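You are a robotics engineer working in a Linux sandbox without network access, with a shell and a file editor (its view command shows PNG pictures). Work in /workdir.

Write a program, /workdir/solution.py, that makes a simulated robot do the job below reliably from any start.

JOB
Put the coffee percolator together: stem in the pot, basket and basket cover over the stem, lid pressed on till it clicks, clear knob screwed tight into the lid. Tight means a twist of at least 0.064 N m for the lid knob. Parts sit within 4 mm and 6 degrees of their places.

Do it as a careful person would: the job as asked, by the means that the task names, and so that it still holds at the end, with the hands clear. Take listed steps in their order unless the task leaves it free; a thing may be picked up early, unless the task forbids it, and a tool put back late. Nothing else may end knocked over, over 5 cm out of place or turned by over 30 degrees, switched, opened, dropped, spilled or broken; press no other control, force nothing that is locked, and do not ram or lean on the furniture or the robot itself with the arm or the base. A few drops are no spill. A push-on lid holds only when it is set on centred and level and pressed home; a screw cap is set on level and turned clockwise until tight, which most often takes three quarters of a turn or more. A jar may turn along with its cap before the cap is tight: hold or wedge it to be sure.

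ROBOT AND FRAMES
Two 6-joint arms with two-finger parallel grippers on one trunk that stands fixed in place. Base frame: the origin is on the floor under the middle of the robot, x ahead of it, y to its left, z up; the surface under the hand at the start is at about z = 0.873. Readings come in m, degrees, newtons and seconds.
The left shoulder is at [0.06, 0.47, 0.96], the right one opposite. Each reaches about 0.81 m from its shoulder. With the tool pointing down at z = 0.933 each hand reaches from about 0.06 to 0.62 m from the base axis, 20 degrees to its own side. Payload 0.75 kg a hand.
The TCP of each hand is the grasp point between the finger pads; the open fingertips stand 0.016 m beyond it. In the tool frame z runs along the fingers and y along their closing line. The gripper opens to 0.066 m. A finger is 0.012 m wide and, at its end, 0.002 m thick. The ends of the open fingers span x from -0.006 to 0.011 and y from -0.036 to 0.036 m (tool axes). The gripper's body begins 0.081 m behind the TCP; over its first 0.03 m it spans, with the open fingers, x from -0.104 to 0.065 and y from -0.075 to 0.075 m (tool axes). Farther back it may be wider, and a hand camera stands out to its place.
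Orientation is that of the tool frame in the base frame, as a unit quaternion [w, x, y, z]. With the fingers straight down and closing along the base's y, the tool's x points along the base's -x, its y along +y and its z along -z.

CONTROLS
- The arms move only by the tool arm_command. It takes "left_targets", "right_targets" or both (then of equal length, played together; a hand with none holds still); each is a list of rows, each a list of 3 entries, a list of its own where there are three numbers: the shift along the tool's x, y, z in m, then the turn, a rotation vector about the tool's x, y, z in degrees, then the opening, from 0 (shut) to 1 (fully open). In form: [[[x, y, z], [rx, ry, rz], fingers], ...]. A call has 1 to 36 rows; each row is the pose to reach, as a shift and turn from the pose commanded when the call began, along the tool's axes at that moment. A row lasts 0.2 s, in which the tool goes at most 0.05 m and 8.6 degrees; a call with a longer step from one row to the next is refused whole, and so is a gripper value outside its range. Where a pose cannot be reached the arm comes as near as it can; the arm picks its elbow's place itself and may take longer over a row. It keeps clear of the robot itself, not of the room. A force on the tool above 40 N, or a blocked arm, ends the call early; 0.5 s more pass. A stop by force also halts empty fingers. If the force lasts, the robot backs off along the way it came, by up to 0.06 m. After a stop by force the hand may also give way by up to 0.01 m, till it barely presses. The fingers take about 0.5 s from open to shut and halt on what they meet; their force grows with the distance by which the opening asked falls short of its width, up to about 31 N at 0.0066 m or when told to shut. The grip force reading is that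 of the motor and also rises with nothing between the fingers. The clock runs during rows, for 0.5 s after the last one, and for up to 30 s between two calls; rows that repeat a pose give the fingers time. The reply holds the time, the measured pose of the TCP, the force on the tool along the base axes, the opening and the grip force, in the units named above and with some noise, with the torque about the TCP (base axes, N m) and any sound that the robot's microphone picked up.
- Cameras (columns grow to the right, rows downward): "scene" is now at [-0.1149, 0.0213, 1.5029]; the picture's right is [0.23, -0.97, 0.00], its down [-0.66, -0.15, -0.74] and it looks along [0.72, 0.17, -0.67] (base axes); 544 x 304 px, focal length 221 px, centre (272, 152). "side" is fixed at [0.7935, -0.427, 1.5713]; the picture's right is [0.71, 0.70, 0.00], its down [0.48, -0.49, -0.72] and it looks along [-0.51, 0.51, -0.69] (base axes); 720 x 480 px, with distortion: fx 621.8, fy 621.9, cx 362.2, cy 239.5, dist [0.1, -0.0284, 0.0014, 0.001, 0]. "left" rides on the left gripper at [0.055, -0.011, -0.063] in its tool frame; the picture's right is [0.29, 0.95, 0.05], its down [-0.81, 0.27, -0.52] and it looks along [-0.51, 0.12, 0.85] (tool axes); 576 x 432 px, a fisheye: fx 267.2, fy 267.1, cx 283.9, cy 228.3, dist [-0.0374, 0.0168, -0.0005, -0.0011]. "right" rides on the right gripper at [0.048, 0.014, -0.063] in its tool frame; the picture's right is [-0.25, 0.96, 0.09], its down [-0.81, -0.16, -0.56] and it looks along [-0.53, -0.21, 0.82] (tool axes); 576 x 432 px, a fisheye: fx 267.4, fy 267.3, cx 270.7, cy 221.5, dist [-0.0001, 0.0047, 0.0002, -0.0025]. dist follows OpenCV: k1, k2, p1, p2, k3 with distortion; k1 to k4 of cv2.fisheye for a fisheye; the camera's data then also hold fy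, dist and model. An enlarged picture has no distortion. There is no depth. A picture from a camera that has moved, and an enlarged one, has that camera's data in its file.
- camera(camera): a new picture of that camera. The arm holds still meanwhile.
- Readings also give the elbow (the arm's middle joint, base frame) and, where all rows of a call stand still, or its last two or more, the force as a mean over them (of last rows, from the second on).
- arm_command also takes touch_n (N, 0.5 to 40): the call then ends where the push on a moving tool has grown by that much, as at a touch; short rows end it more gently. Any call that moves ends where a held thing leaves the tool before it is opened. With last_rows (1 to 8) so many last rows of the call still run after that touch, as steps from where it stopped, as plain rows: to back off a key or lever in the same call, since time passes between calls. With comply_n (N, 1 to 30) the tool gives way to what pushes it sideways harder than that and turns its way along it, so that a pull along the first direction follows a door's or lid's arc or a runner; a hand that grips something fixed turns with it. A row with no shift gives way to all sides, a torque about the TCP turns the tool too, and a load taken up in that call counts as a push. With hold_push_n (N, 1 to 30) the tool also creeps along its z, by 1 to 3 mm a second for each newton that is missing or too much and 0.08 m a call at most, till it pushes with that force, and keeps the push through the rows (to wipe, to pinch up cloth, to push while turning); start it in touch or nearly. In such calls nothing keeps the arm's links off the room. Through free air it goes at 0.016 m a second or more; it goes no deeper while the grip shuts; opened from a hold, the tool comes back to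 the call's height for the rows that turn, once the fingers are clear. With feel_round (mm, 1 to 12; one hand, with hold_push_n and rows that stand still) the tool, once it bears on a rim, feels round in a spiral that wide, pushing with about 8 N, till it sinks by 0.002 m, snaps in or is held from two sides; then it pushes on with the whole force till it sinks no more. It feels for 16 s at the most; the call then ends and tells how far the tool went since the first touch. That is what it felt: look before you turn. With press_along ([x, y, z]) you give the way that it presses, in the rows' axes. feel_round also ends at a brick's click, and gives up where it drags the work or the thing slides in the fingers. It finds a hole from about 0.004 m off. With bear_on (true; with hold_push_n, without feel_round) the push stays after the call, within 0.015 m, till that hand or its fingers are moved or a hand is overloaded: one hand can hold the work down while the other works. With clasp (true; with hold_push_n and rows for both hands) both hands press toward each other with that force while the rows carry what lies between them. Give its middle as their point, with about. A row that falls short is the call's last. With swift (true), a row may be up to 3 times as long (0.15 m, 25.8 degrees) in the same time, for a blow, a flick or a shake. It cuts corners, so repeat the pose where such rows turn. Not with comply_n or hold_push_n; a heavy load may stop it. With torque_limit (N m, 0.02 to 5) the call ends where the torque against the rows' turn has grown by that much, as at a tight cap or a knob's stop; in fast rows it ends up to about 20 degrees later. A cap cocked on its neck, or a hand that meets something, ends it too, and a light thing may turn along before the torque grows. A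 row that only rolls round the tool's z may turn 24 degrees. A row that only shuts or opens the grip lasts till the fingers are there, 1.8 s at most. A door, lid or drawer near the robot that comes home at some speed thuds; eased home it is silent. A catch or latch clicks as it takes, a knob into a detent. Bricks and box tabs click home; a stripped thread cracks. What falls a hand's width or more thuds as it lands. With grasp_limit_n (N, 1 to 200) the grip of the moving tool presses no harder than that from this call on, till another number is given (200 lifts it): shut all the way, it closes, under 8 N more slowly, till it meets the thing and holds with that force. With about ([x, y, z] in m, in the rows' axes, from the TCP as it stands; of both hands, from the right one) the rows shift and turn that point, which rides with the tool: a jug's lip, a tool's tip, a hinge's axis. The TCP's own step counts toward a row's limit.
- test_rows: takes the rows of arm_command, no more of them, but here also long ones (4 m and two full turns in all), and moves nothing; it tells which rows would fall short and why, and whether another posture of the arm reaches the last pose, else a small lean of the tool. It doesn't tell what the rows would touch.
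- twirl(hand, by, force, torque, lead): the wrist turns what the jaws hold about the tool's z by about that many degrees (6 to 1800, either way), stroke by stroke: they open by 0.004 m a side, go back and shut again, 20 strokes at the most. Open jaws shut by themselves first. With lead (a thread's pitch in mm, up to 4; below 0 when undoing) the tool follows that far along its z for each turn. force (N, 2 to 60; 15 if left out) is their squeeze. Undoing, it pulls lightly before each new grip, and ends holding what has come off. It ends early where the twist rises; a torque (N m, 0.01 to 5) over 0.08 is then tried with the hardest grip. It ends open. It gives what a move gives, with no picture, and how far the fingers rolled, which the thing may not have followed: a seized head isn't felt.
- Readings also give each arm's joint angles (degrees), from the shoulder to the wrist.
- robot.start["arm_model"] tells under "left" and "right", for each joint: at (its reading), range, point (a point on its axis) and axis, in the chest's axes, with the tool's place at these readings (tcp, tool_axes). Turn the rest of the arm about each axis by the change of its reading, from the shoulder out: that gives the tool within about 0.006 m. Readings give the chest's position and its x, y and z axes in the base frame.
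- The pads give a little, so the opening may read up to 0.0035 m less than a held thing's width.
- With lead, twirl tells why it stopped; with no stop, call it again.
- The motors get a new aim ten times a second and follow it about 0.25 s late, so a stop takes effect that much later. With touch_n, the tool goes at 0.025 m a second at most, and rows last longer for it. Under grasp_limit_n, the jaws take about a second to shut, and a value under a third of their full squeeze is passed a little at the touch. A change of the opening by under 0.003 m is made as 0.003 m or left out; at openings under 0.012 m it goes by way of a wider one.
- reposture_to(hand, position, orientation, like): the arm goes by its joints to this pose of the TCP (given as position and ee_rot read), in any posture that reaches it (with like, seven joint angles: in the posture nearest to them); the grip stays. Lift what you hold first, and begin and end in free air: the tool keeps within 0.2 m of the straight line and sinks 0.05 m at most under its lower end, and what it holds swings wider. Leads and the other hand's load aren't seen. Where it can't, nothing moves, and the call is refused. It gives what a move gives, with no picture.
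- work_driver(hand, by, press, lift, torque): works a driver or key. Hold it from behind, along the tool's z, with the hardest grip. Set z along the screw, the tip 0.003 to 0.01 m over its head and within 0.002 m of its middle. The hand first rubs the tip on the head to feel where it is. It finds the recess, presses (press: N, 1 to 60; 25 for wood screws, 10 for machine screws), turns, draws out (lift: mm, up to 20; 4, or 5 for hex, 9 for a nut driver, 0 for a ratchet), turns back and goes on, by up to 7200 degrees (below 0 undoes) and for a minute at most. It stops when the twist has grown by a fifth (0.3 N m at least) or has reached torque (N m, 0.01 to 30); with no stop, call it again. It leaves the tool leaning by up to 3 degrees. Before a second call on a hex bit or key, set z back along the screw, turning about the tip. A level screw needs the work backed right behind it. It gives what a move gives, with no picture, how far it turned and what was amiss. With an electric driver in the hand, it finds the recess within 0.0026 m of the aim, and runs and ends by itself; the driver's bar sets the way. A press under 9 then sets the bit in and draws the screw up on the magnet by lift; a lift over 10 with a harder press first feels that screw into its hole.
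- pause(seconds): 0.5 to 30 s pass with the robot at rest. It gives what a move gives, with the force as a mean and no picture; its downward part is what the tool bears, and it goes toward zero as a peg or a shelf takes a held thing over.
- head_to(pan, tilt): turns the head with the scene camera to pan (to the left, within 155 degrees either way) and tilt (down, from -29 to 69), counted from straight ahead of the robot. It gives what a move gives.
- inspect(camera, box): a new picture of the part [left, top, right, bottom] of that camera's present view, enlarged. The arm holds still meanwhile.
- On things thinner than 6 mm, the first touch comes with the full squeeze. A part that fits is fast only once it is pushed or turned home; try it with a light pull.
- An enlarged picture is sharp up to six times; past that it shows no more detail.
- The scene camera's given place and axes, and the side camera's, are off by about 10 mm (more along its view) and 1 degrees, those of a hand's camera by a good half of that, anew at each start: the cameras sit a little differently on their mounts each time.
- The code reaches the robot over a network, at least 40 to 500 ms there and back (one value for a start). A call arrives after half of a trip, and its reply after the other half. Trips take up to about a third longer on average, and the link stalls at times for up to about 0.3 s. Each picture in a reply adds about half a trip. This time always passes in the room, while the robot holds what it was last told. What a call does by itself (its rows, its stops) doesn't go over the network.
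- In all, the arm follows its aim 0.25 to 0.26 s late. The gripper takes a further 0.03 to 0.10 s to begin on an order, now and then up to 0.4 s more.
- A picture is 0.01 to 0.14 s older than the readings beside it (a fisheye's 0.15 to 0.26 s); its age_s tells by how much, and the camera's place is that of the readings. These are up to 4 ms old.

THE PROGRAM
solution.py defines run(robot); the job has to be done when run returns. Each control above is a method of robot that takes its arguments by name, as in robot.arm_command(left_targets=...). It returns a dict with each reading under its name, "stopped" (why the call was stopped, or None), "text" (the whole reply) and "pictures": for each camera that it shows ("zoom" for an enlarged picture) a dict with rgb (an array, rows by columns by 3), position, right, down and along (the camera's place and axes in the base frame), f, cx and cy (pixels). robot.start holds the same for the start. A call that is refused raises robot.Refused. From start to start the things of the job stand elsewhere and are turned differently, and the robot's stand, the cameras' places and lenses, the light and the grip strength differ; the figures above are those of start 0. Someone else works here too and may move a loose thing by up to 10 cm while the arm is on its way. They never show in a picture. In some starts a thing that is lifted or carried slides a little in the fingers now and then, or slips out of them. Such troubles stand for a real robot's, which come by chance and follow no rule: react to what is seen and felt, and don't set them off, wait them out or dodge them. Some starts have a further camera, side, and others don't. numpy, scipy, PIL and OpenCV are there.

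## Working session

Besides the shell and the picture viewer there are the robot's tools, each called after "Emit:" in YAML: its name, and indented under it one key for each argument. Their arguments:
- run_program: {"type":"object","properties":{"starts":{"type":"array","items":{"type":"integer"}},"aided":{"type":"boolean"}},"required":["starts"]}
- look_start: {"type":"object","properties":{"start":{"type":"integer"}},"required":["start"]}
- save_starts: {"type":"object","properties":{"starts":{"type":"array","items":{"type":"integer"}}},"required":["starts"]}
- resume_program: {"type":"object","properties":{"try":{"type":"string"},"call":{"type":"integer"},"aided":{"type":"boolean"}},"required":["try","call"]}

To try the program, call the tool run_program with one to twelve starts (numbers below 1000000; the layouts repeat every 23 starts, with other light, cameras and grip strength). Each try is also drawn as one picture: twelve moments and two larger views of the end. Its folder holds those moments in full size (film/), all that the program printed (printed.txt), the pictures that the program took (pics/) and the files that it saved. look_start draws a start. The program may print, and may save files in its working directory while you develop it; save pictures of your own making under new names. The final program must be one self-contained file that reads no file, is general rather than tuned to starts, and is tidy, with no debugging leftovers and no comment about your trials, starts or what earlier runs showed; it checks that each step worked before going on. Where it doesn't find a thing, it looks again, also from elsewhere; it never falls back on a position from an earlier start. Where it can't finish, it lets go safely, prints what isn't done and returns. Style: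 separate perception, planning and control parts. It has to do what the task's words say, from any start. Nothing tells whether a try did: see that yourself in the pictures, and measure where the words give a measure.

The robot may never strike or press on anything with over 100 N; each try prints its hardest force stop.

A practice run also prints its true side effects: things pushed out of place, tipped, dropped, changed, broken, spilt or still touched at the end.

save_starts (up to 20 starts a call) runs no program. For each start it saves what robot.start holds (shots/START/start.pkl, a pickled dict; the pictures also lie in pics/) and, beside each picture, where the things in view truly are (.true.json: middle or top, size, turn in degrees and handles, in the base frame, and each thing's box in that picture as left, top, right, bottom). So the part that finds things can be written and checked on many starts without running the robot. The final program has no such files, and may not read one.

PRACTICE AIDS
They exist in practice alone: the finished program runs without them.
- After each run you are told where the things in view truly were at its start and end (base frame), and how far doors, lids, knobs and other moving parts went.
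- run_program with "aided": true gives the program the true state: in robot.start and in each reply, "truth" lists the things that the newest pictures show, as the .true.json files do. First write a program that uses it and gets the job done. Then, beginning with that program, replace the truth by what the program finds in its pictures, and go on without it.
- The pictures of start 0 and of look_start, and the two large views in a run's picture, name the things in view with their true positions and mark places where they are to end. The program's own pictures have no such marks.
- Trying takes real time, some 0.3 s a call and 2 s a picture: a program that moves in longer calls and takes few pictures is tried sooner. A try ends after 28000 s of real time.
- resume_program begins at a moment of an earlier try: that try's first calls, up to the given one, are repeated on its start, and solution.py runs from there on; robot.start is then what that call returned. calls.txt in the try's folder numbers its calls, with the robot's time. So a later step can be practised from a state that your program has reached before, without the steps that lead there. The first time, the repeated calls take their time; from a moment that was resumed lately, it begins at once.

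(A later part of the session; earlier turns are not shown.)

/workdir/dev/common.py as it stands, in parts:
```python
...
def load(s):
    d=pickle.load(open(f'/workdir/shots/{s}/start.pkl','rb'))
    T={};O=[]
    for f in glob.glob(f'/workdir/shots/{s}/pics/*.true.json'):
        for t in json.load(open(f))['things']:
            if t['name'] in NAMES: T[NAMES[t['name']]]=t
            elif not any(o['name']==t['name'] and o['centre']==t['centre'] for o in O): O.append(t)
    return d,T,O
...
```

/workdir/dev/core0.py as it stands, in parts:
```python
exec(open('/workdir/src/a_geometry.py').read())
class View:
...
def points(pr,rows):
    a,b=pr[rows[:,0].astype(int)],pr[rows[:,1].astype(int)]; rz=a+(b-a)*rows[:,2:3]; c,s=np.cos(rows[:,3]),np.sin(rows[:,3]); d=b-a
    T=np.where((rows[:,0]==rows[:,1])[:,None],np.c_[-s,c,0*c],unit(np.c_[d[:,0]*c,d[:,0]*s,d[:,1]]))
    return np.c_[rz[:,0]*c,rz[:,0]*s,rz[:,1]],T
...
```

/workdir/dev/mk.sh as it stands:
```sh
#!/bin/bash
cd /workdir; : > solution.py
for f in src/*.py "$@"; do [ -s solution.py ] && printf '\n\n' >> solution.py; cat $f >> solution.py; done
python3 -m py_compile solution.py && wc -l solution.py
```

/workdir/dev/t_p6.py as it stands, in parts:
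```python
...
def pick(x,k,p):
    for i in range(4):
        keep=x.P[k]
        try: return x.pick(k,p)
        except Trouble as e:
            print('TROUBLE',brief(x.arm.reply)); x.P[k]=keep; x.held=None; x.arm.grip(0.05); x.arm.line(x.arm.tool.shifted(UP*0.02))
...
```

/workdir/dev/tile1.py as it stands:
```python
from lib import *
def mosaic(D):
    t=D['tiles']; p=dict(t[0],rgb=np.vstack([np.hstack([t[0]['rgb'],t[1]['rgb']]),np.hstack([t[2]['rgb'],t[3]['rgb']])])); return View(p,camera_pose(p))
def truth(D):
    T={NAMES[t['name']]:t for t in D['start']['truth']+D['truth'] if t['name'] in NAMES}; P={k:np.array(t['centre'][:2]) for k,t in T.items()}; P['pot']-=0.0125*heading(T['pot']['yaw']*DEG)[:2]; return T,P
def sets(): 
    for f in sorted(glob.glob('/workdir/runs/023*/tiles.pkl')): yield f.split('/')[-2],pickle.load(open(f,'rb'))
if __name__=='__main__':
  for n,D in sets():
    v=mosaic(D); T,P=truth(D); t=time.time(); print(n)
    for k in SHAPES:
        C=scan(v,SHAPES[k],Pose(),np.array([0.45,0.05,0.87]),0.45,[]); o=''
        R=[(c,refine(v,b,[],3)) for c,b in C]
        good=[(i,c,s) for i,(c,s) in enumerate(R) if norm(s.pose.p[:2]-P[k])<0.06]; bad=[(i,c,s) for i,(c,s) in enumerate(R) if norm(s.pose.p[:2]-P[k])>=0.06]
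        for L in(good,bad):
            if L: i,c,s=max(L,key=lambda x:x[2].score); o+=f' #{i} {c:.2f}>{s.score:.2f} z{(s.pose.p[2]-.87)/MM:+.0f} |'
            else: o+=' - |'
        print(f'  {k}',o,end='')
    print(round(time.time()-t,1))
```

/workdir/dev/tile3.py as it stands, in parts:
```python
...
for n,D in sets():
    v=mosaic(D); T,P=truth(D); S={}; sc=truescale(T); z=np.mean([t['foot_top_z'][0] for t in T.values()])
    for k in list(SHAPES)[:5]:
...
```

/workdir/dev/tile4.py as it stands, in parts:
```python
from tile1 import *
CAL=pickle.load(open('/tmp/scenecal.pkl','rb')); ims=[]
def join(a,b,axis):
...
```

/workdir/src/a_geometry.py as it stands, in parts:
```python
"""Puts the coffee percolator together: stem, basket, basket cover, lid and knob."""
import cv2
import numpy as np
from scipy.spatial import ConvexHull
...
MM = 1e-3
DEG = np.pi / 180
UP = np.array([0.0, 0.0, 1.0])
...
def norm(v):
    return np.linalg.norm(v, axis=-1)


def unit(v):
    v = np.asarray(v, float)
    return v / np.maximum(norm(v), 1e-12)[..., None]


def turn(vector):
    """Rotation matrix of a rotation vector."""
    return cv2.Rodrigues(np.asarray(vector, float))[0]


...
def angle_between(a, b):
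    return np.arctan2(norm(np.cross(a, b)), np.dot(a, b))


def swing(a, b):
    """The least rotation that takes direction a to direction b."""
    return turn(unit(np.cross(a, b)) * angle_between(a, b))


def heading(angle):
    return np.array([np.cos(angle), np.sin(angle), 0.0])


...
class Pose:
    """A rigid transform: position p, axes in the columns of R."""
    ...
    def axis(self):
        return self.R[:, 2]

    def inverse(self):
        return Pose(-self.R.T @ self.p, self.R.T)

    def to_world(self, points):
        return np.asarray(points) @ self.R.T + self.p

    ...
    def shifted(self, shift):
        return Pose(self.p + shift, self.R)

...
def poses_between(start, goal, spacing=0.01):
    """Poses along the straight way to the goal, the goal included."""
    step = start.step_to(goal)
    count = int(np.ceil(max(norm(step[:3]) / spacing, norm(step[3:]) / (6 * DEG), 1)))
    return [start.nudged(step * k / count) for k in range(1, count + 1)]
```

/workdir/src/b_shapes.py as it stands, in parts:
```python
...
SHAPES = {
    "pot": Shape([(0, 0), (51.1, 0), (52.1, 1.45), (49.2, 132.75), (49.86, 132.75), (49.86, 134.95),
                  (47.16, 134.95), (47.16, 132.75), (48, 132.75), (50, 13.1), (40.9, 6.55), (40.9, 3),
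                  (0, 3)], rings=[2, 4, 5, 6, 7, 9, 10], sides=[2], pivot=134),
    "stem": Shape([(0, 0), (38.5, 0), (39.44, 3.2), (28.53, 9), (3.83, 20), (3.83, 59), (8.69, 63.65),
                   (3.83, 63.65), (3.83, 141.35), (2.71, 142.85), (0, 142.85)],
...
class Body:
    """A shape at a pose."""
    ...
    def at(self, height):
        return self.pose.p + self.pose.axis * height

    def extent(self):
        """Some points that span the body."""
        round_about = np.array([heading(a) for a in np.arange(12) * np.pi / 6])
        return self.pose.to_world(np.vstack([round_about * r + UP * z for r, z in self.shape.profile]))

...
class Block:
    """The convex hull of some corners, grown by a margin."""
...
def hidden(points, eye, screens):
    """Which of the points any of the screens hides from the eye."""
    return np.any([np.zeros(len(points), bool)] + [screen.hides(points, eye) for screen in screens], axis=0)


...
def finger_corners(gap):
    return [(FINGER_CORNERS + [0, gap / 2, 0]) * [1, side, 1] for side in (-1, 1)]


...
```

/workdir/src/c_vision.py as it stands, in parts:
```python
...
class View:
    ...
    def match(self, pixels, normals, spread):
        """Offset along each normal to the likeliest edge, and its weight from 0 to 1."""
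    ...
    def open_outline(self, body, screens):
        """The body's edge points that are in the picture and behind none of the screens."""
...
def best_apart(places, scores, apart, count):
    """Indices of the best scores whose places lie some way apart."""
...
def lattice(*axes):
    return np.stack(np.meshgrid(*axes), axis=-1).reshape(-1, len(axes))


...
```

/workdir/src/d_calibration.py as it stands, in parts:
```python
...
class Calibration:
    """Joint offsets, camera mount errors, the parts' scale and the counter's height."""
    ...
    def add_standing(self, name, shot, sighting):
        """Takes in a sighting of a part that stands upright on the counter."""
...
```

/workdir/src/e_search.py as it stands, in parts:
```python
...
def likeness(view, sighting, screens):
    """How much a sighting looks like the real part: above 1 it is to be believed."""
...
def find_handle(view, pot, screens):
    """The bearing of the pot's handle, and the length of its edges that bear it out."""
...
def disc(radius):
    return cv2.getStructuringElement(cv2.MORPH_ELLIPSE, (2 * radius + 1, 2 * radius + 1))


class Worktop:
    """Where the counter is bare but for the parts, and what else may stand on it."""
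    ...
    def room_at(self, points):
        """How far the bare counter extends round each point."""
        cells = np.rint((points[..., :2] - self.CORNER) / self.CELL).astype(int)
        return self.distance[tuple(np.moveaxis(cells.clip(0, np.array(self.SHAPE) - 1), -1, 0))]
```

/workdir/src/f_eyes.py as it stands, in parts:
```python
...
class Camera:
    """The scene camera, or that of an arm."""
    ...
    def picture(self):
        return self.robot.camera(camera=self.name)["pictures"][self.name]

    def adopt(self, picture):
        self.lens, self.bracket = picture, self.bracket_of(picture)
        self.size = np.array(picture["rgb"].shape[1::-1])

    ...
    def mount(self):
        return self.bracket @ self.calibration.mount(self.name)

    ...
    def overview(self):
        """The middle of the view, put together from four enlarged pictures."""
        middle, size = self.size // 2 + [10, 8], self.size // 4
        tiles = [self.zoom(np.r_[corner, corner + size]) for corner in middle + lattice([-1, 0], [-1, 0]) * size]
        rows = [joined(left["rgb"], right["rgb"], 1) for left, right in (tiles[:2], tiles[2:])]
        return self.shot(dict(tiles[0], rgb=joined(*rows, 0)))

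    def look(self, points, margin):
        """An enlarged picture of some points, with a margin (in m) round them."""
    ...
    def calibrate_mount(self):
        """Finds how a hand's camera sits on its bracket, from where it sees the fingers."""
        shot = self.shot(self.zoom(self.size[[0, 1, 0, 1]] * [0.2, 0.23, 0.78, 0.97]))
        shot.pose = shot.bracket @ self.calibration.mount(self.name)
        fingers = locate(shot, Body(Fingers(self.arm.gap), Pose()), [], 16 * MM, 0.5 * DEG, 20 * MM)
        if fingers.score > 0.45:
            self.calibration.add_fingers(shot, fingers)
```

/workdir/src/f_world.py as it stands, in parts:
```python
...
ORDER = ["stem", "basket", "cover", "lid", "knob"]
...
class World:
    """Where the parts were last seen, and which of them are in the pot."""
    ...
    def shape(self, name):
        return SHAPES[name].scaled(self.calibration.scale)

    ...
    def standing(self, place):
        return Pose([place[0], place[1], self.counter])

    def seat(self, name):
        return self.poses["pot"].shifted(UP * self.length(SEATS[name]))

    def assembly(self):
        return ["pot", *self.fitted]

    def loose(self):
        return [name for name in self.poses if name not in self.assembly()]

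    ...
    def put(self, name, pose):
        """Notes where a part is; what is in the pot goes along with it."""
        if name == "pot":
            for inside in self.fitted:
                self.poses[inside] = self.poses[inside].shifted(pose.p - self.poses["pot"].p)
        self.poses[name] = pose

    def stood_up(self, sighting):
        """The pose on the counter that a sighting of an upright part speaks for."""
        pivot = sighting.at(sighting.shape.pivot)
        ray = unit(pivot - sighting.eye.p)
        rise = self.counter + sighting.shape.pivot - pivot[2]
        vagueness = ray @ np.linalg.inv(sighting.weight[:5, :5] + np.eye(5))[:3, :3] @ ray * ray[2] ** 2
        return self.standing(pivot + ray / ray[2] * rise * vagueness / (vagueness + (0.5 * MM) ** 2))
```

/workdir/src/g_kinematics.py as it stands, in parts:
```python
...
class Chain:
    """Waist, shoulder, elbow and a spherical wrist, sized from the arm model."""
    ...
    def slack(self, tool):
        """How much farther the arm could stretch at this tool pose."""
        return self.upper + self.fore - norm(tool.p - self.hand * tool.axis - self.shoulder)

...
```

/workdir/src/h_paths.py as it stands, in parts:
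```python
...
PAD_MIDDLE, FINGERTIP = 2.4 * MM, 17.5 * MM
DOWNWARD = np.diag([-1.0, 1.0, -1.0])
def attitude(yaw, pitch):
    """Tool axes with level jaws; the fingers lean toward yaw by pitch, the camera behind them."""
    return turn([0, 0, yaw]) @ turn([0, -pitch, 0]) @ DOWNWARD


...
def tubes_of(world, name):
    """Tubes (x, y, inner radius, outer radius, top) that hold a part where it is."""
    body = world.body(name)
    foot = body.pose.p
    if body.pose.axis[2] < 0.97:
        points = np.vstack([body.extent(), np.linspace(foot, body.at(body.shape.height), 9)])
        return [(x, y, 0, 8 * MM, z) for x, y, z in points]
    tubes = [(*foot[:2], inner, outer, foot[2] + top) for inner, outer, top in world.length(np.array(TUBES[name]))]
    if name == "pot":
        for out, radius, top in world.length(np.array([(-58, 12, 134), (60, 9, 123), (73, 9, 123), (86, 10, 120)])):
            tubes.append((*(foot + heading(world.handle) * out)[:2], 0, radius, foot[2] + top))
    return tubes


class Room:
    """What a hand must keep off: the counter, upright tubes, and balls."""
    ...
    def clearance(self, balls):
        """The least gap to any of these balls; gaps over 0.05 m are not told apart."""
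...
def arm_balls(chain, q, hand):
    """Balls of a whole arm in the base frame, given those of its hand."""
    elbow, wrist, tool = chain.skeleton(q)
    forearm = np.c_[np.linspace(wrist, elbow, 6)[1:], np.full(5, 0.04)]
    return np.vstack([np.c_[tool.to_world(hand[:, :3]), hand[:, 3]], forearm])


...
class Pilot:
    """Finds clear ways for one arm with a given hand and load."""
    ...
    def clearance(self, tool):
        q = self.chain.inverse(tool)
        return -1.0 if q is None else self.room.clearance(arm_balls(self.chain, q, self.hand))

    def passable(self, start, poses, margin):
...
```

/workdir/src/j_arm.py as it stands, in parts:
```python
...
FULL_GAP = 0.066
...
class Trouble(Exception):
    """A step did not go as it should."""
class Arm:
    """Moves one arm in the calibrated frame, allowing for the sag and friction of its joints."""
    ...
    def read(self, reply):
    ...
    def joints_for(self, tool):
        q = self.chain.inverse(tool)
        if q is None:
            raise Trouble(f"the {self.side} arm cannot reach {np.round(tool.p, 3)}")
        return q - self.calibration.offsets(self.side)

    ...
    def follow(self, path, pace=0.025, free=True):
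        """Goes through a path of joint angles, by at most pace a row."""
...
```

```bash
cd /workdir && sed -i 's/(60, 9, 123), (73, 9, 123), (86, 10, 120)/(62, 10, 128), (74, 11, 128), (86, 12, 126)/' src/h_paths.py && cat > src/i_plans.py <<'E'
# ---------------------------------------------------------------------------
# Planning: grips, viewpoints and places on the counter
# ---------------------------------------------------------------------------

# For each part: height of the fingertips and width of what they close on (mm), steepest lean (degrees).
GRIPS = {"pot": (119, 2.7, 50), "stem": (118, 7.7, 50), "basket": (28, 13.5, 40),
         "cover": (10.5, 15.4, 40), "lid": (23, 36.3, 40), "knob": (9, 30.1, 50)}
RIM_RADIUS = 48.5
YAWS = np.arange(-180, 180, 10) * DEG


def opening_for(world, name):
    return world.length(GRIPS[name][1]) + 0.017


def holds(world, name):
    """The ways to hold an upright part: a cost, and the part in the tool frame."""
    tips, _, steepest = GRIPS[name]
    back = 4 * MM if name in ("cover", "lid") else 7 * MM
    for pitch in np.arange(-steepest, steepest + 1, 10) * DEG:
        for side in (-1, 1) if name == "pot" else (0,):
            pads = [0, side * world.length(RIM_RADIUS),
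                    world.length(tips) + back * np.cos(pitch) + 4 * MM * abs(np.sin(pitch))]
            R = attitude(0, pitch)
            tool = Pose(pads - R @ [PAD_MIDDLE, 0, FINGERTIP - back], R)
            yield (pitch / (40 * DEG)) ** 2, Body(world.shape(name), tool.inverse())


def carrying(held, foot, yaw):
    """The tool pose that has the held part upright, with its foot at that place."""
    R = turn(UP * yaw) @ swing(DOWNWARD @ held.pose.axis, UP) @ DOWNWARD
    return Pose(foot - R @ held.pose.p, R)


def entry_height(world, name):
    """The height of a part's foot at which it begins to go into, or over, the assembly."""
    below = {"stem": "pot", "knob": "lid"}.get(name, "stem" if name != "lid" else "pot")
    return world.poses[below].p[2] + world.shape(below).height


def shortfall(value, wanted):
    return np.maximum(0.0, 1 - value / wanted) ** 2


def distance_to_way(points, start, ends):
    """How far points lie from the straight ways from start to ends."""
    way = ends - start
    share = (((points - start) * way).sum(-1) / np.maximum((way * way).sum(-1), 1e-12)).clip(0, 1)
    return norm(start + way * share[..., None] - points)


class Planner:
    """Chooses poses for one arm, given where both arms are."""

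    def __init__(self, world, arm, other):
        self.world, self.arm, self.other, self.chain = world, arm, other, arm.chain

    def room(self, names, surroundings=True):
        world = self.world
        tubes = [tube for name in names for tube in tubes_of(world, name)]
        if not surroundings:
            return Room(world.counter, tubes)
        clutter = world.worktop.clutter
        for name, pose in world.poses.items():
            clutter = clutter[norm(clutter[:, :2] - pose.p[:2]) > world.shape(name).radius + 0.02]
        balls = arm_balls(self.other.chain, self.other.q, np.array([(0, 0, -0.08, 0.11)]))
        return Room(world.counter, tubes + list(clutter), balls)

    def pilot(self, gap, load=None, ignored=()):
        return Pilot(self.chain, self.room(set(self.world.poses) - set(ignored)), gap, load)

    def reach(self, points):
        return norm((points - self.chain.shoulder)[..., :2])

    def strain(self, tool):
        """How awkward a tool pose is for the arm."""
        q = self.chain.inverse(tool)
        if q is None or abs(tool.p[1]) > abs(self.chain.shoulder[1]):
            return np.inf
        leeway = min((q - self.chain.limits[0]).min(), (self.chain.limits[1] - q).min())
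        return (4 * shortfall(self.chain.slack(tool), 0.05) + 4 * shortfall(leeway, 20 * DEG)
                + 4 * shortfall(q[4], 40 * DEG) + 0.03 * abs(q - self.arm.q)[5] + 0.1 * q[3] ** 2)

    def approach_costs(self, held, foot, rise, gap, close, leeway=0.025):
        """For each of YAWS, the cost of coming down by rise to that foot; the hand may come close to some parts."""
        wide = self.pilot(gap, ignored=close)
        tight = Pilot(self.chain, self.room(close, surroundings=False), gap)
        costs = np.full(len(YAWS), np.inf)
        for k, yaw in enumerate(YAWS):
            tool = carrying(held, foot, yaw)
            strain = max(self.strain(tool), self.strain(tool.shifted(UP * rise)))
            if strain < np.inf and (near := tight.clearance(tool)) > 0 and (far := wide.clearance(tool)) > 3 * MM:
                costs[k] = strain + 4 * shortfall(far, leeway) + 2 * shortfall(near, 4 * MM)
        return costs

    def standing_costs(self, name, held, foot, close=()):
        return self.approach_costs(held, foot, 0.05, opening_for(self.world, name), close)

    def fitting(self, name, held):
        """Cost, yaw, and height over its seat at which a held part is best let go."""
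        world, options = self.world, []
        for drop in (0, 0.007, 0.014) if name == "basket" else (0,):
            foot = world.seat(name).p + UP * drop
            rise = max(entry_height(world, name), world.counter + 0.147) + 0.02 - foot[2]
            costs = self.approach_costs(held, foot, rise, opening_for(world, name) - 0.007, world.assembly())
            options.append((costs.min() + 80 * drop, YAWS[costs.argmin()], drop))
        return min(options)

    def grip(self, name, spot=None):
        """The hold and yaw by which to take a part to a spot, or else into the pot; None if there is none."""
        best = (np.inf, None)
        for cost, held in sorted(holds(self.world, name), key=lambda hold: hold[0]):
            if cost < best[0]:
                picks = self.standing_costs(name, held, self.world.poses[name].p, [name])
                cost += picks.min()
            if cost < best[0]:
                cost += self.fitting(name, held)[0] if spot is None else self.standing_costs(name, held, spot).min()
            if cost < best[0]:
                best = (cost, (held, YAWS[picks.argmin()]))
        return best

    def rim_grip(self, spot):
        """The hold and yaw by which to draw the pot to a spot; None if there is none."""
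        best, foot = (np.inf, None), self.world.poses["pot"].p
        pilot = self.pilot(0.02, ignored=self.world.assembly())
        for lean, held in sorted(holds(self.world, "pot"), key=lambda hold: hold[0]):
            if lean > best[0]:
                break
            costs = 0.5 * lean + self.standing_costs("pot", held, foot, self.world.assembly())
            for cost, yaw in zip(costs, YAWS):
                start, end = carrying(held, foot, yaw), carrying(held, spot, yaw)
                cost += self.strain(end.shifted(UP * 0.04))
                if cost < best[0] and pilot.passable(start, poses_between(start, end, 0.02), lambda tool: 5 * MM):
                    best = (cost, (held, yaw))
        return best[1]

    def viewpoints(self, mount, target, distances, screens, earlier):
        """Tool poses that show the target clear of the fingers; first those near, and unlike the earlier ones."""
        pilot, options = self.pilot(self.arm.gap), []
        weights = np.array([1.5, 1, 1, 1.5, 1, 0.5])
        for yaw, pitch, distance in lattice(YAWS[::2], np.arange(-45, 31, 15) * DEG, distances):
            R = attitude(yaw, pitch)
            tool = Pose(target - R @ mount.to_world(unit([0, -0.4, 1]) * distance), R)
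            eye, cost = tool.to_world(mount.p), 0.3 * self.strain(tool)
            if cost == np.inf or unit(eye - target)[2] < 0.5 or hidden(target[None], eye, screens)[0]:
                continue
            q = self.chain.inverse(tool)
            novelty = min([norm((q - other) * weights) for other in earlier] + [1.6])
            options.append((cost + 0.25 * norm((q - self.arm.q) * weights) - novelty + 3 * distance, tool))
        options.sort(key=lambda option: option[0])
        return (tool for _, tool in options if pilot.clearance(tool) > 0.03)

    def pot_spot(self, wanted, limit):
        """Where to draw the pot so that it is within the arm's reach, and the parts that are in the way."""
        world, foot = self.world, self.world.poses["pot"].p
        radius, worktop = world.shape("pot").radius, world.worktop
        spots = np.vstack([foot, self.spots(radius + 0.015)])
        narrowest = worktop.room_at(np.linspace(foot, spots, 12)).min(axis=0)
        spots = spots[narrowest >= min(radius, worktop.room_at(foot) - 5 * MM)]
        reach, length = self.reach(spots), norm(spots - foot)
        costs = 8 * (reach - wanted).clip(0) + 5 * (reach > limit) + 1.5 * length + 0.25 * (length > 0)
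        blocked = {}
        for name in world.loose():
            part, girth = world.poses[name].p, world.shape(name).radius
            blocked[name] = (norm(spots - part) < radius + max(girth + 0.02, 0.055)) & (length > 0)
            for out, size in ((0, radius), (0.075, 0.02), (-0.058, 0.012)):
                point = part - heading(world.handle) * out
                needed = min(girth + size + 0.012, norm(point - foot) - 1 * MM)
                blocked[name] |= distance_to_way(point, foot, spots) < needed
            costs += np.where(blocked[name], 1.0, 8 * shortfall(norm(spots - part), 0.15))
        best = costs.argmin()
        return spots[best], [name for name in blocked if blocked[name][best]]

    def spots(self, room):
        """Places with that much bare counter round them, not too near the shoulder."""
        worktop = self.world.worktop
        spots = worktop.points.reshape(*worktop.SHAPE, 3)[::2, ::2].reshape(-1, 3)
        spots = spots[(worktop.room_at(spots) > room) & (self.reach(spots) > 0.33)]
        return np.c_[spots[:, :2], np.full(len(spots), self.world.counter)]

    def free_spot(self, name, taker, pot_spot=None):
        """A place for a part that this arm and the taker reach, off the pot's way to its spot."""
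        world, girth = self.world, self.world.shape(name).radius
        spots, foot = self.spots(girth + 0.02), world.poses["pot"].p
        costs = 3 * norm(spots - world.poses[name].p) + 2 * shortfall(world.worktop.room_at(spots) - girth, 0.05)
        for planner in (self, taker):
            costs += 200 * (planner.reach(spots) - 0.5).clip(0) ** 2
        end = foot if pot_spot is None else pot_spot
        for out, wanted in ((0, 0.16), (0.08, 0.12)):
            costs += 30 * shortfall(distance_to_way(spots - heading(world.handle) * out, foot, end), wanted)
        for other in set(world.loose()) - {name}:
            costs += 10 * shortfall(norm(spots - world.poses[other].p) - world.shape(other).radius - girth, 0.05)
        return spots[costs.argmin()] if len(spots) else None
E
cat > dev/plan1.py <<'E'
from tile1 import *
CAL=pickle.load(open('/tmp/scenecal.pkl','rb'))
class A:
    def __init__(s,ch,y): s.chain=ch; s.q=ch.inverse(Pose([0.28,y,1.15],attitude(0,0))); s.gap=0.04
class Top(Worktop):
    def __init__(s,z,P,O):
        cells=np.indices(s.SHAPE).reshape(2,-1).T; s.points=np.c_[cells*s.CELL+s.CORNER,np.full(len(cells),z)]
        pts=np.array(list(P.values())+[[0.45,-0.3]]); m=cv2.fillConvexPoly(np.zeros(s.SHAPE,np.uint8),cv2.convexHull(((pts-s.CORNER)/s.CELL).astype(np.int32)[:,::-1].copy()),1); m=cv2.dilate(m,disc(14))
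        s.distance=cv2.distanceTransform(m,cv2.DIST_L2,5)*s.CELL
        s.clutter=np.array([[*o['centre'][:2],0,min(o['size'][:2])/2+0.01,o['foot_top_z'][1]+0.02] for o in O if 'foot_top_z' in o and abs(o['foot_top_z'][0]-z)<0.02 and max(o['size'])<0.3]).reshape(-1,5)
def setup(n):
    d,T,O=load(n); z=np.mean([t['foot_top_z'][0] for t in T.values()]); ch={h:Chain(d,h) for h in('left','right')}; cal=Calibration(ch,z); W=World(cal)
    P={k:np.array(t['centre'][:2]) for k,t in T.items()}; W.handle=T['pot']['yaw']*DEG; P['pot']-=0.0125*heading(W.handle)[:2]
    for k in P: W.put(k,W.standing(P[k]))
    W.worktop=Top(z,P,O); l,r=A(ch['left'],.4),A(ch['right'],-.4); return W,Planner(W,l,r),Planner(W,r,l)
def pit(h): return round(np.arctan2(h.pose.axis[0],-h.pose.axis[2])/DEG)
if __name__=='__main__':
  for n in map(int,sys.argv[1:]):
    W,L,R=setup(n); o=f'{n}:'; t=time.time()
    def shift(k,way=None):
        opts=[]
        for p in(L,R):
            sp=p.free_spot(k,L,way); opts.append((p.grip(k,sp)[0],sp,p))
        c,sp,p=min(opts,key=lambda x:x[0]); W.put(k,W.standing(sp)); return f" [{'L' if p is L else 'R'} {k} ->{L.reach(sp):.2f} c{c:.1f}]"
    for k in ORDER:
        for i in range(3):
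            if k in('basket','cover','knob') and L.reach(W.poses['pot'].p)<(0.6 if k!='knob' else 0.49): break
            sp,b=L.pot_spot(*((0.53,0.6) if k in ORDER[:3] else (0.45,0.48)))
            if b: o+=shift(b[0],sp); continue
            if norm(sp-W.poses['pot'].p)>0: g=L.rim_grip(sp); o+=f" [pot {L.reach(W.poses['pot'].p):.2f}->{L.reach(sp):.2f} {g and pit(g[0])}]"; W.put('pot',W.standing(sp))
            break
        c,g=L.grip(k)
        if c>4: o+=f' ({c:.1f})'+shift(k); c,g=L.grip(k)
        o+=f' {k[:3]} c{c:.1f}'+(f' p{pit(g[0])}'+(f' d{L.fitting(k,g[0])[2]/MM:.0f}' if k=='basket' else '') if g else ' NONE')
        W.put(k,W.seat(k)); W.fitted.append(k)
    print(o,round(time.time()-t))
E
cd dev && python3 plan1.py $(seq 0 22)
```

```text
0: [pot 0.62->0.60 -30] ste c1.9 p-50 (inf) [R basket ->0.64 c0.0] bas c2.6 p-30 d14 cov c1.4 p-30 [pot 0.60->0.45 -30] lid c0.1 p0 kno c0.1 p-10 1
1: [pot 0.60->0.60 -30] ste c1.9 p-50 bas c2.3 p-30 d14 cov c1.3 p-30 [pot 0.60->0.45 -30] (inf) [R lid ->0.63 c0.5] lid c3.9 p40 kno c0.3 p-20 2
2: [L cover ->0.69 cinf] [pot 0.64->0.56 -40] ste c1.0 p-40 (inf) [R basket ->0.61 c0.1] bas c1.4 p-20 d0 cov c3.1 p-40 [L lid ->0.63 c0.9] [pot 0.56->0.47 -20] lid c0.9 p-30 kno c1.4 p40 2
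3: [R cover ->0.68 c1.3] [L knob ->0.48 c0.4] [pot 0.70->0.60 None] ste c1.9 p-50 (inf) [L basket ->0.44 cinf] bas c2.2 p-30 d14 (5.3) [L cover ->0.44 c4.7] cov c1.2 p-30 [L lid ->0.57 cinf] [L lid ->0.57 cinf] [L lid ->0.57 cinf] lid c1.2 p-30 [L knob ->0.58 c0.8] [pot 0.60->0.45 None] kno c1.2 p40 4
4: [pot 0.60->0.56 -30] ste c1.3 p-40 bas c1.8 p-30 d14 cov c1.2 p-30 [pot 0.56->0.45 -20] lid c0.6 p-20 kno c0.0 p0 1
5: [pot 0.63->0.57 -40] ste c1.2 p-40 bas c1.8 p-30 d14 cov c1.2 p-30 [pot 0.57->0.45 -20] (5.7) [R lid ->0.59 c0.9] lid c0.9 p-20 kno c3.7 p-50 2
6: ste c1.2 p-40 bas c3.2 p-30 d14 cov c1.1 p-20 [pot 0.56->0.44 -20] lid c0.2 p0 kno c0.6 p-30 1
7: [pot 0.69->0.60 -40] ste c1.9 p-50 bas c2.5 p-30 d14 cov c1.3 p-30 [L knob ->0.49 c0.7] [pot 0.60->0.45 -30] (inf) [R lid ->0.60 c0.5] lid c0.5 p-20 kno c0.0 p0 2
8: [pot 0.63->0.60 -40] ste c1.9 p-50 bas c2.2 p-30 d14 cov c1.2 p-30 [pot 0.60->0.48 -30] lid c0.4 p-10 kno c3.4 p-50 1
9: [pot 0.64->0.60 -40] ste c1.8 p-50 bas c2.6 p-30 d14 cov c1.2 p-30 [L lid ->0.66 c1.5] [pot 0.60->0.45 -30] lid c1.4 p-40 kno c0.1 p-10 2
10: [pot 0.61->0.53 -30] ste c0.9 p-30 bas c0.4 p-20 d0 cov c0.7 p-20 [pot 0.53->0.45 -10] (inf) [R lid ->0.56 c0.5] lid c0.3 p-10 kno c0.0 p0 1
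11: ste c1.1 p-40 bas c1.0 p-20 d0 cov c0.8 p-20 [pot 0.56->0.47 -20] lid c1.8 p-30 kno c0.2 p10 1
12: [pot 0.64->0.54 -40] ste c1.1 p-40 (inf) [R basket ->0.64 c0.0] bas c1.8 p-30 d14 cov c0.7 p-20 [pot 0.54->0.45 -10] lid c0.1 p0 (inf) [R knob ->0.57 c0.3] kno c0.4 p-20 2
13: [pot 0.67->0.60 -40] ste c1.9 p-50 bas c2.6 p-30 d14 cov c1.3 p-30 [pot 0.60->0.48 -30] lid c0.2 p-10 kno c0.3 p-20 1
14: [pot 0.62->0.55 -40] ste c1.0 p-40 bas c0.8 p-20 d0 cov c0.8 p-20 [L knob ->0.33 c0.2] [pot 0.55->0.45 -20] lid c1.0 p-30 kno c0.1 p-10 2
15: [pot 0.68->0.58 -40] ste c1.8 p-50 bas c1.9 p-30 d14 cov c1.1 p-30 [pot 0.58->0.45 -30] (inf) [R lid ->0.60 c1.2] lid c1.7 p40 kno c0.3 p-20 2
16: ste c1.1 p-40 bas c0.5 p-20 d0 cov c0.7 p-20 [pot 0.54->0.45 -10] lid c0.1 p0 kno c2.5 p40 1
17: ste c0.7 p-30 bas c0.4 p-20 d0 cov c0.7 p-20 [pot 0.51->0.45 -10] lid c2.0 p-40 kno c0.1 p-10 1
18: ste c1.3 p-40 bas c1.8 p-30 d14 cov c1.2 p-30 [pot 0.58->0.45 -20] lid c1.5 p-40 kno c0.0 p0 1
19: [pot 0.66->0.60 -40] ste c2.0 p-50 bas c2.9 p-30 d14 cov c1.6 p-30 [pot 0.60->0.45 -30] (inf) [R lid ->0.67 c0.2] lid c1.6 p-40 kno c0.2 p-10 2
20: [L cover ->0.61 cinf] [pot 0.68->0.59 -40] ste c1.8 p-50 bas c2.1 p-30 d14 cov c1.1 p-30 [pot 0.59->0.52 -30] (inf) [R lid ->0.63 c0.5] lid c1.6 p-40 kno c3.8 p-50 2
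21: [pot 0.57->0.56 -20] ste c1.2 p-40 (4.5) [R basket ->0.56 c0.1] bas c1.7 p-20 d0 cov c1.2 p-30 [pot 0.56->0.45 -20] lid c0.1 p0 kno c1.4 p-40 1
22: [pot 0.67->0.60 -40] ste c1.9 p-50 bas c2.5 p-30 d14 cov c1.4 p-30 [pot 0.60->0.46 -30] (inf) [R lid ->0.57 c0.5] lid c0.5 p-20 kno c0.6 p-30 2
```

```bash
cd /workdir && python3 - <<'E'
s=open('src/i_plans.py').read()
old=s[s.index("    def free_spot("):]
new='''    def free_spots(self, name, taker, pot_spot):
        """Costs and places for a part that this arm and the taker reach, off the pot's way to its spot."""
        world, girth = self.world, self.world.shape(name).radius
        spots = self.spots(girth + 0.015)
        costs = 2 * norm(spots - world.poses[name].p) + 2 * shortfall(world.worktop.room_at(spots) - girth, 0.05)
        for out, size in ((0, 0.055), (0.075, 0.02)):
            apart = distance_to_way(spots - heading(world.handle) * out, world.poses["pot"].p, pot_spot)
            costs += 40 * shortfall(apart - size - max(girth, 0.035), 0.045)
        for other in set(world.loose()) - {name}:
            costs += 40 * shortfall(norm(spots - world.poses[other].p) - world.shape(other).radius - girth, 0.03)
        far = sum(100 * (planner.reach(spots) - 0.5).clip(0) ** 2 for planner in (self, taker, taker))
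        return [(costs[i], spots[i]) for i in best_apart(spots, -costs - far, 0.04, 10) if costs[i] < 12]

    def relocation(self, name, taker, pot_spot):
        """Cost and spot of the best move of a part by this arm, to where the taker can fit it from."""
        world, best = self.world, (np.inf, None)
        for cost, spot in self.free_spots(name, taker, pot_spot):
            if cost < best[0]:
                cost += self.grip(name, spot)[0]
            if cost < best[0]:
                later = world.foreseen(name, spot, pot_spot)
                cost += Planner(later, taker.arm, taker.other).grip(name, spot)[0]
            if cost < best[0]:
                best = (cost, spot)
        return best
'''
s=s.replace(old,new)
s=s.replace("""                cost += self.fitting(name, held)[0] if spot is None else self.standing_costs(name, held, spot).min()
""","""                cost += self.fitting(name, held)[0] if spot is None else min(self.standing_costs(name, held, spot))
""")
s=s.replace("""    def standing_costs(self, name, held, foot, close=()):
        return self.approach_costs(held, foot, 0.05, opening_for(self.world, name), close)""","""    def standing_costs(self, name, held, foot):
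        close = self.world.assembly() if name == "pot" else [name]
        return self.approach_costs(held, foot, 0.04, opening_for(self.world, name), close)""")
s=s.replace("self.world.poses[name].p, [name])","self.world.poses[name].p)").replace('held, foot, self.world.assembly())','held, foot)')
s=s.replace("tubes = [tube for name in names for","tubes = [tube for name in names if name in world.poses for")
open('src/i_plans.py','w').write(s)
s=open('src/f_world.py').read()
s=s.replace('''    def stood_up(''','''    def foreseen(self, name, spot, pot_spot):
        """The world as it will be with that part and the pot at these spots."""
        later = copy.copy(self)
        later.poses = dict(self.poses)
        later.put(name, Pose(spot))
        later.put("pot", Pose(pot_spot))
        return later

    def stood_up(''')
open('src/f_world.py','w').write(s)
s=open('src/a_geometry.py').read()
s=s.replace('import cv2\n','import copy\n\nimport cv2\n',1)
open('src/a_geometry.py','w').write(s)
s=open('dev/plan1.py').read()
s=s.replace("""            sp=p.free_spot(k,L,way); opts.append((p.grip(k,sp)[0],sp,p))""","""            opts.append((*p.relocation(k,L,W.poses['pot'].p if way is None else way),p))""").replace("W.put(k,W.standing(sp)); return","sp=W.poses[k].p if sp is None else sp; W.put(k,W.standing(sp)); return").replace("c>4","c>3")
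s=s.replace("""W.put('pot',W.standing(sp))
            break""","""W.put('pot',W.standing(sp))
            if L.reach(sp)<(0.6 if k in ORDER[:3] else 0.48): break""").replace("range(3)","range(4)")
open('dev/plan1.py','w').write(s)
E
cd dev && python3 plan1.py 0 1 2 3 5 8 9 12 19 20 25; cat > /tmp/d.py <<'E'
from plan1 import *
W,L,R=setup(3); f=W.poses['pot'].p; print(W.worktop.clutter[norm(W.worktop.clutter[:,:2]-f[:2])<0.25])
for c,h in holds(W,'pot'):
    C=L.standing_costs('pot',h,f); print(pit(h),round(C.min(),1),round(min(L.strain(carrying(h,f,y).shifted(UP*.04)) for y in YAWS),1),end=' | ')
E
PYTHONPATH=. python3 /tmp/d.py
```

```text
0: [pot 0.62->0.60 -30] ste c1.9 p-50 (inf) [R basket ->0.62 c0.9] bas c2.5 p-30 d14 cov c1.4 p-30 [pot 0.60->0.45 -30] lid c0.1 p0 kno c0.1 p-10 3
1: [pot 0.60->0.60 -30] ste c1.9 p-50 bas c2.3 p-30 d14 cov c1.3 p-30 [pot 0.60->0.45 -30] (inf) [R lid ->0.65 c2.5] lid c1.3 p-30 kno c0.3 p-20 3
2: [L cover ->0.57 cinf] [L cover ->0.57 cinf] [L cover ->0.57 cinf] [L cover ->0.57 cinf] (3.2) [R stem ->0.65 c1.6] ste c3.2 p-50 [L knob ->0.66 c6.8] [pot 0.64->0.57 -40] (inf) [L basket ->0.75 cinf] bas cinf NONE cov c1.1 p-30 [L lid ->0.45 cinf] [L lid ->0.45 cinf] [L lid ->0.45 cinf] [L lid ->0.45 cinf] lid c0.9 p-30 [pot 0.57->0.47 None] kno c1.0 p-30 13
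3: [R cover ->0.68 c14.2] [L knob ->0.61 cinf] [L knob ->0.61 cinf] [L knob ->0.61 cinf] (inf) [L stem ->0.45 c0.4] ste cinf NONE [L lid ->0.57 cinf] [L lid ->0.57 cinf] [L lid ->0.57 cinf] [L lid ->0.57 cinf] (inf) [R basket ->0.54 c1.5] bas cinf NONE [L lid ->0.57 cinf] [L lid ->0.57 cinf] [L lid ->0.57 cinf] [L lid ->0.57 cinf] (inf) [R cover ->0.55 c2.4] cov cinf NONE [L lid ->0.70 c7.4] [pot 0.70->0.45 None] lid c2.6 p40 kno c0.3 p-20 16
5: [pot 0.63->0.57 -40] ste c1.2 p-40 bas c1.8 p-30 d14 cov c1.2 p-30 [pot 0.57->0.45 -20] (5.2) [R lid ->0.62 c2.4] lid c0.9 p-30 (3.7) [L knob ->0.61 c5.7] kno c0.4 p-20 8
8: [pot 0.63->0.60 -30] ste c1.9 p-50 bas c2.2 p-30 d14 cov c1.2 p-30 [pot 0.60->0.48 -30] lid c0.4 p-10 (3.4) [R knob ->0.62 c1.0] kno c0.7 p-30 5
9: [pot 0.64->0.60 -40] ste c1.8 p-50 bas c2.4 p-30 d14 cov c1.2 p-30 [L lid ->0.66 c4.3] [pot 0.60->0.45 -30] lid c1.5 p-40 kno c0.1 p-10 3
12: [pot 0.64->0.54 -40] ste c1.1 p-40 (inf) [R basket ->0.62 c1.1] bas c1.5 p-20 d0 cov c0.7 p-20 [pot 0.54->0.45 -10] lid c0.1 p0 (inf) [R knob ->0.60 c0.9] kno c0.3 p-20 6
19: [pot 0.66->0.60 -40] ste c2.0 p-50 bas c2.9 p-30 d14 cov c1.6 p-30 [pot 0.60->0.45 -30] (inf) [R lid ->0.66 c2.5] lid c1.5 p-40 kno c0.1 p-10 4
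20: [L cover ->0.56 cinf] [L cover ->0.56 cinf] [L cover ->0.56 cinf] [L cover ->0.56 cinf] (inf) [L stem ->0.54 c0.6] ste cinf NONE [pot 0.68->0.60 -40] bas c2.5 p-30 d14 cov c1.3 p-30 [pot 0.60->0.52 -30] (inf) [R lid ->0.64 c5.6] lid c1.4 p-40 (3.7) [R knob ->0.63 c1.2] kno c0.8 p-30 6
25: [L cover ->0.57 cinf] [L cover ->0.57 cinf] [L cover ->0.57 cinf] [L cover ->0.57 cinf] (3.3) [R stem ->0.65 c1.6] ste c3.2 p-50 [L knob ->0.66 c6.8] [pot 0.64->0.57 -40] (inf) [L basket ->0.75 cinf] bas cinf NONE cov c1.1 p-30 [L lid ->0.45 cinf] [L lid ->0.45 cinf] [L lid ->0.45 cinf] [L lid ->0.45 cinf] lid c0.9 p-30 [pot 0.57->0.47 None] kno c1.0 p-30 14Traceback (most recent call last):
  File "/tmp/d.py", line 1, in <module>
    from plan1 import *
  File "/workdir/dev/plan1.py", line 1, in <module>
    from tile1 import *
  File "/workdir/dev/tile1.py", line 1, in <module>
    from lib import *
  File "/workdir/dev/lib.py", line 2, in <module>
    for _f in sorted(glob.glob('/workdir/src/*.py')): exec(compile(open(_f).read(),_f,'exec'))
                                                      ~~~~^^^^^^^^^^^^^^^^^^^^^^^^^^^^^^^^^^^^
  File "/workdir/src/a_geometry.py", line 4, in <module>
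    import cv2
ModuleNotFoundError: No module named 'cv2'
```

```bash
cd /workdir && cat > src/k_hand.py <<'E'
# ---------------------------------------------------------------------------
# Control: going places and looking
# ---------------------------------------------------------------------------

class Scout:
    """An arm with its camera: goes places and looks at parts."""

    def __init__(self, robot, world, arm, other):
        self.world, self.arm, self.calibration = world, arm, world.calibration
        self.camera = Camera(robot, arm.side, world.calibration, arm)
        self.planner = Planner(world, arm, other)
        self.rest = Pose(arm.chain.shoulder * [1, 0.85, 1] + [0.22, 0, 0.19], attitude(0, 0))
        self.held, self.calibrated = None, False

    def route(self, goal):
        return self.planner.pilot(max(self.arm.gap, self.arm.opening), self.held).route(self.arm.tool, goal)

    def travel(self, *goals):
        """Goes to the first of the goals that there is a clear way to."""
        route = next(filter(None, map(self.route, goals)), None)
        if route is None:
            raise Trouble(f"the {self.arm.side} arm has no clear way")
        self.arm.follow([self.arm.joints_for(pose) for pose in route], 0.02 if self.held else 0.035)

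    def park(self):
        if norm(self.arm.tool.p - self.rest.p) > 0.04:
            self.travel(self.rest)

    def face(self, target, but=None, earlier=(), distances=(0.2, 0.25, 0.3)):
        """Goes to where the camera shows a point."""
        screens = self.world.screens(but)
        views = self.planner.viewpoints(self.camera.mount, target, distances, screens, earlier)
        self.travel(*itertools.islice(views, 4))

    def screens(self, but):
        tool = self.arm.tool
        own = [Block(tool.to_world(corners), 1.5 * MM) for corners in finger_corners(self.arm.gap)]
        if self.held and but in self.world.poses:
            own.append(Body(self.held.shape, tool @ self.held.pose))
        return own + self.world.screens(but)

    def shows(self, name):
        """Whether the middle of a part is in open view."""
        eye, body = self.camera.pose, self.world.body(name)
        middle = body.at(body.shape.pivot)
        return (angle_between(eye.axis, middle - eye.p) < 33 * DEG
                and not hidden(middle[None], eye.p, self.screens(name))[0])

    def sight(self, name, reach, pose=None, tilt=3 * DEG):
        """Takes a picture of where a part should be; returns it with the sighting, or with None."""
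        guess = Body(self.world.shape(name), pose or self.world.poses[name])
        shot, screens = self.camera.look(guess.extent(), 0.7 * reach), self.screens(name)
        sighting = locate(shot, guess, screens, reach, tilt)
        sure = sighting.score > (0.42 if guess.shape.clear else 0.52) and sighting.shown > 0.2
        return shot, sighting if sure else None

    def calibrate(self, views):
        """Calibrates camera and arm on the fingers, and on the standing parts as seen from several sides."""
        world, calibration, earlier = self.world, self.calibration, []
        for gap in (0.03, FULL_GAP):
            self.arm.grip(gap)
            self.camera.calibrate_mount()
        names = [name for name in ["pot", *world.loose()] if world.poses[name].axis[2] > 0.99 and name != "knob"]
        names.sort(key=lambda name: self.planner.reach(world.poses[name].p))
        near = [name for name in names if self.planner.reach(world.poses[name].p) < 0.75] or names[:1]
        for first in itertools.islice(itertools.cycle(near), views):
            self.face(world.body(first).at(world.shape(first).height / 2), first, earlier, (0.22, 0.28))
            earlier.append(self.arm.q)
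            for name in [first] + [name for name in names if name != first and self.shows(name)][:2]:
                doubt = self.camera.doubt(world.poses[name].p)
                shot, sighting = self.sight(name, np.clip(3.5 * doubt, 0.015, 0.05))
                if sighting and sighting.shown > 0.55 and likeness(shot, sighting, self.screens(name)) > 1:
                    calibration.add_standing(name, shot, sighting)
                    world.adopt_marks()
        self.calibrated = True
E
python3 - <<'E'
s=open('/workdir/src/f_world.py').read()
s=s.replace('''    def foreseen(''','''    def adopt_marks(self):
        """Takes over the places of the parts that the calibration has been done on."""
        for name, mark in self.calibration.marks.items():
            self.put(name, self.standing(self.calibration.state[mark:mark + 2]))

    def foreseen(''')
open('/workdir/src/f_world.py','w').write(s)
s=open('/workdir/src/a_geometry.py').read()
s=s.replace('import copy\n','import copy\nimport itertools\n',1)
open('/workdir/src/a_geometry.py','w').write(s)
E
cat > src/m_job.py <<'E'
# ---------------------------------------------------------------------------
# The job
# ---------------------------------------------------------------------------

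class Job:
    """Finds the parts, and has the hands put them together."""

    def __init__(self, robot):
        chains = {side: Chain(robot.start, side) for side in ("left", "right")}
        self.robot, self.calibration = robot, Calibration(chains, counter=0.87)
        self.world = World(self.calibration)
        left, right = [Arm(robot, side, self.calibration) for side in chains]
        self.worker, self.helper = Scout(robot, self.world, left, right), Scout(robot, self.world, right, left)
        self.head = Camera(robot, "scene", self.calibration)

    def middle(self):
        """The middle of the counter that the arms reach."""
        return np.array([0.45, 0.05, self.world.counter])

    def survey(self):
        """Finds the parts and the free room, and calibrates the cameras and the working arm."""
        world, calibration = self.world, self.calibration
        for hand in (self.worker, self.helper):
            hand.arm.follow([hand.arm.joints_for(hand.rest)], 0.04)
        self.robot.head_to(pan=5, tilt=45)
        self.head.adopt(self.head.picture())
        view, found = self.head.overview(), []
        for name in ("pot", "stem", "lid", "basket", "cover"):
            sighting = find(view, SHAPES[name], [Pose()], self.middle(), 0.45, [s for _, s in found], 0.08)
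            if sighting:
                found.append((name, sighting))
        for name, sighting in found:
            calibration.add_standing(name, view, sighting)
        world.adopt_marks()
        self.chart(view)
        self.worker.calibrate(6)
        self.chart(view)

    def chart(self, view):
        """Reads the handle, the knob and the bare counter off the overview."""
        world, view.pose = self.world, self.head.pose
        world.handle = find_handle(view, world.body("pot"), [world.body(name) for name in world.loose()])[0]
        knob = find(view, world.shape("knob"), [Pose()], self.middle(), 0.45, world.screens("knob"), 0.02)
        if knob:
            world.put("knob", world.stood_up(knob))
        world.worktop = Worktop(view, world.counter, list(map(world.body, world.poses)), world.screens())
E
cat > dev/dbg.py <<'E'
import pickle,os,time
NAMES={'percolator pot':'pot','percolator stem':'stem','percolator basket':'basket','basket cover':'cover','percolator lid':'lid','lid knob':'knob'}
np.set_printoptions(precision=1,suppress=True,linewidth=200)
NP=[0]; LOG=open('log.txt','w'); CALLS=[0]; NOW=[0]
def log(*a): print(f'[{CALLS[0]} {NOW[0]:.0f}s]',*a,file=LOG,flush=True)
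def snap(v,bodies,screens,tag):
    k=min(1.5,1400/v.rgb.shape[1]); im=cv2.resize(np.ascontiguousarray(v.rgb[...,::-1]),None,fx=k,fy=k,interpolation=cv2.INTER_CUBIC)
    for b in bodies:
        P,T,_=v.open_outline(b,screens)
        if len(P)==0: continue
        u,n=v.trace(P,T); w=v.match(u,n,1.2)[1]; u=(u+.5)*k-.5
        for i,x in enumerate(u): cv2.circle(im,tuple(np.rint(x*16).astype(int)),12,(0,0,255) if w[i]<0.4 else (0,255,255),-1,cv2.LINE_AA,4)
    NP[0]+=1; cv2.imwrite(f'v{NP[0]:03d}_{tag}.jpg',im)
class Counting:
    def __init__(s,r): s._r=r
    def __getattr__(s,k):
        f=getattr(s._r,k)
        if k in('start','Refused'): return f
        def g(**a):
            CALLS[0]+=1; r=f(**a); NOW[0]=r.get('time',NOW[0])
            if r.get('heard') or r.get('stopped'): log('!!',r.get('heard'),r.get('stopped'))
            return r
        return g
def keep(v,tag,**more):
    pickle.dump(dict(png=cv2.imencode('.png',v.rgb)[1],f=v.focal,c=v.centre+.5,p=v.pose.p,R=v.pose.R,**more),open(f'v{NP[0]:03d}_{tag}.pkl','wb'))
def flat(b): return ('block',b.planes) if isinstance(b,Block) else (nameof(b.shape),b.shape.scale,b.pose.p,b.pose.R)
def nameof(shape): return next(k for k in SHAPES if SHAPES[k].drawing[0] is shape.drawing[0])
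_locate,_find=locate,find; DEPTH=[0]
def locate(view,guess,screens,reach,*a,**k):
    g=_locate(view,guess,screens,reach,*a,**k)
    if isinstance(guess.shape,Fingers): log('  fingers %.2f'%g.score)
    elif not DEPTH[0]:
        n=nameof(guess.shape); snap(view,[g],screens,n); keep(view,n,guess=flat(guess),screens=[flat(s) for s in screens],reach=reach); h=g.shape.pivot
        log(f'  v{NP[0]} {n} sc {g.score:.2f} sh {g.shown:.2f} lk {likeness(view,g,screens):.2f} r{reach/MM:.0f} d',(g.at(h)-guess.at(h))/MM,'tilt',g.pose.axis[:2]/DEG)
    return g
def find(view,shape,rests,middle,reach,screens,depth):
    DEPTH[0]+=1; g=_find(view,shape,rests,middle,reach,screens,depth); DEPTH[0]-=1; n=nameof(shape)
    if view.camera!='scene' or not g or n=='knob' or CALLS[0]>12: snap(view,[g] if g else [],screens,'find_'+n)
    if view.camera!='scene' or not g or CALLS[0]>12: keep(view,'find_'+n,name=n,scale=shape.scale,middle=middle,reach=reach,screens=[flat(s) for s in screens])
    log(f'  v{NP[0]} find {n} {view.camera} rests {len(rests)}',g and f'lk {likeness(view,g,screens):.2f} {g.pose.p/MM} {g.pose.axis[2]:.2f}')
    return g
def trace(cls,*names):
    for n in names:
        def make(f,n=n):
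            def g(s,*a,**k):
                log(n.upper(),getattr(getattr(s,'arm',None),'side',''),*[x if isinstance(x,(str,int,float)) else x/MM for x in a if isinstance(x,(str,int,float,np.ndarray))])
                try: return f(s,*a,**k)
                except Trouble as e:
                    if not getattr(e,'seen',0): e.seen=1; log('TROUBLE',e)
                    raise
            return g
        if hasattr(cls,n): setattr(cls,n,make(getattr(cls,n)))
def dump(job,tag):
    w=job.world; pickle.dump(dict(start={k:v for k,v in job.robot.start.items() if k!='pictures'},state=w.calibration.state[:32],cov=w.calibration.covariance,poses={k:(p.p,p.R) for k,p in w.poses.items()},fitted=w.fitted,handle=w.handle,top=w.worktop.__dict__,calls=CALLS[0],side=job.worker.arm.side,calibrated=[h.calibrated for h in(job.worker,job.helper)]),open(f'state_{tag}.pkl','wb'))
E
cat > dev/t_s1.py <<'E'
trace(Scout,'calibrate','face'); trace(Job,'survey','chart')
def run(robot):
    job=Job(Counting(robot)); job.survey(); w=job.world; dump(job,'survey'); o=''
    T={NAMES[t['name']]:t for t in robot.start['truth']+robot.camera(camera='scene')['truth'] if t['name'] in NAMES}
    for k,t in T.items():
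        p=np.array(t['centre'][:2])-(k=='pot')*0.0125*heading(T['pot']['yaw']*DEG)[:2]; o+=f' {k} '+(str((w.poses[k].p[:2]-p)/MM) if k in w.poses else 'NONE')
    log('RESULT',o,'z %.1f'%((w.counter-np.mean([t['foot_top_z'][0] for t in T.values()]))/MM),'doubt %.1f'%(job.worker.camera.doubt(w.poses['pot'].p)/MM),len(job.calibration.sightings))
E
dev/mk.sh dev/dbg.py dev/t_s1.py
```

```text
1669 solution.py
```

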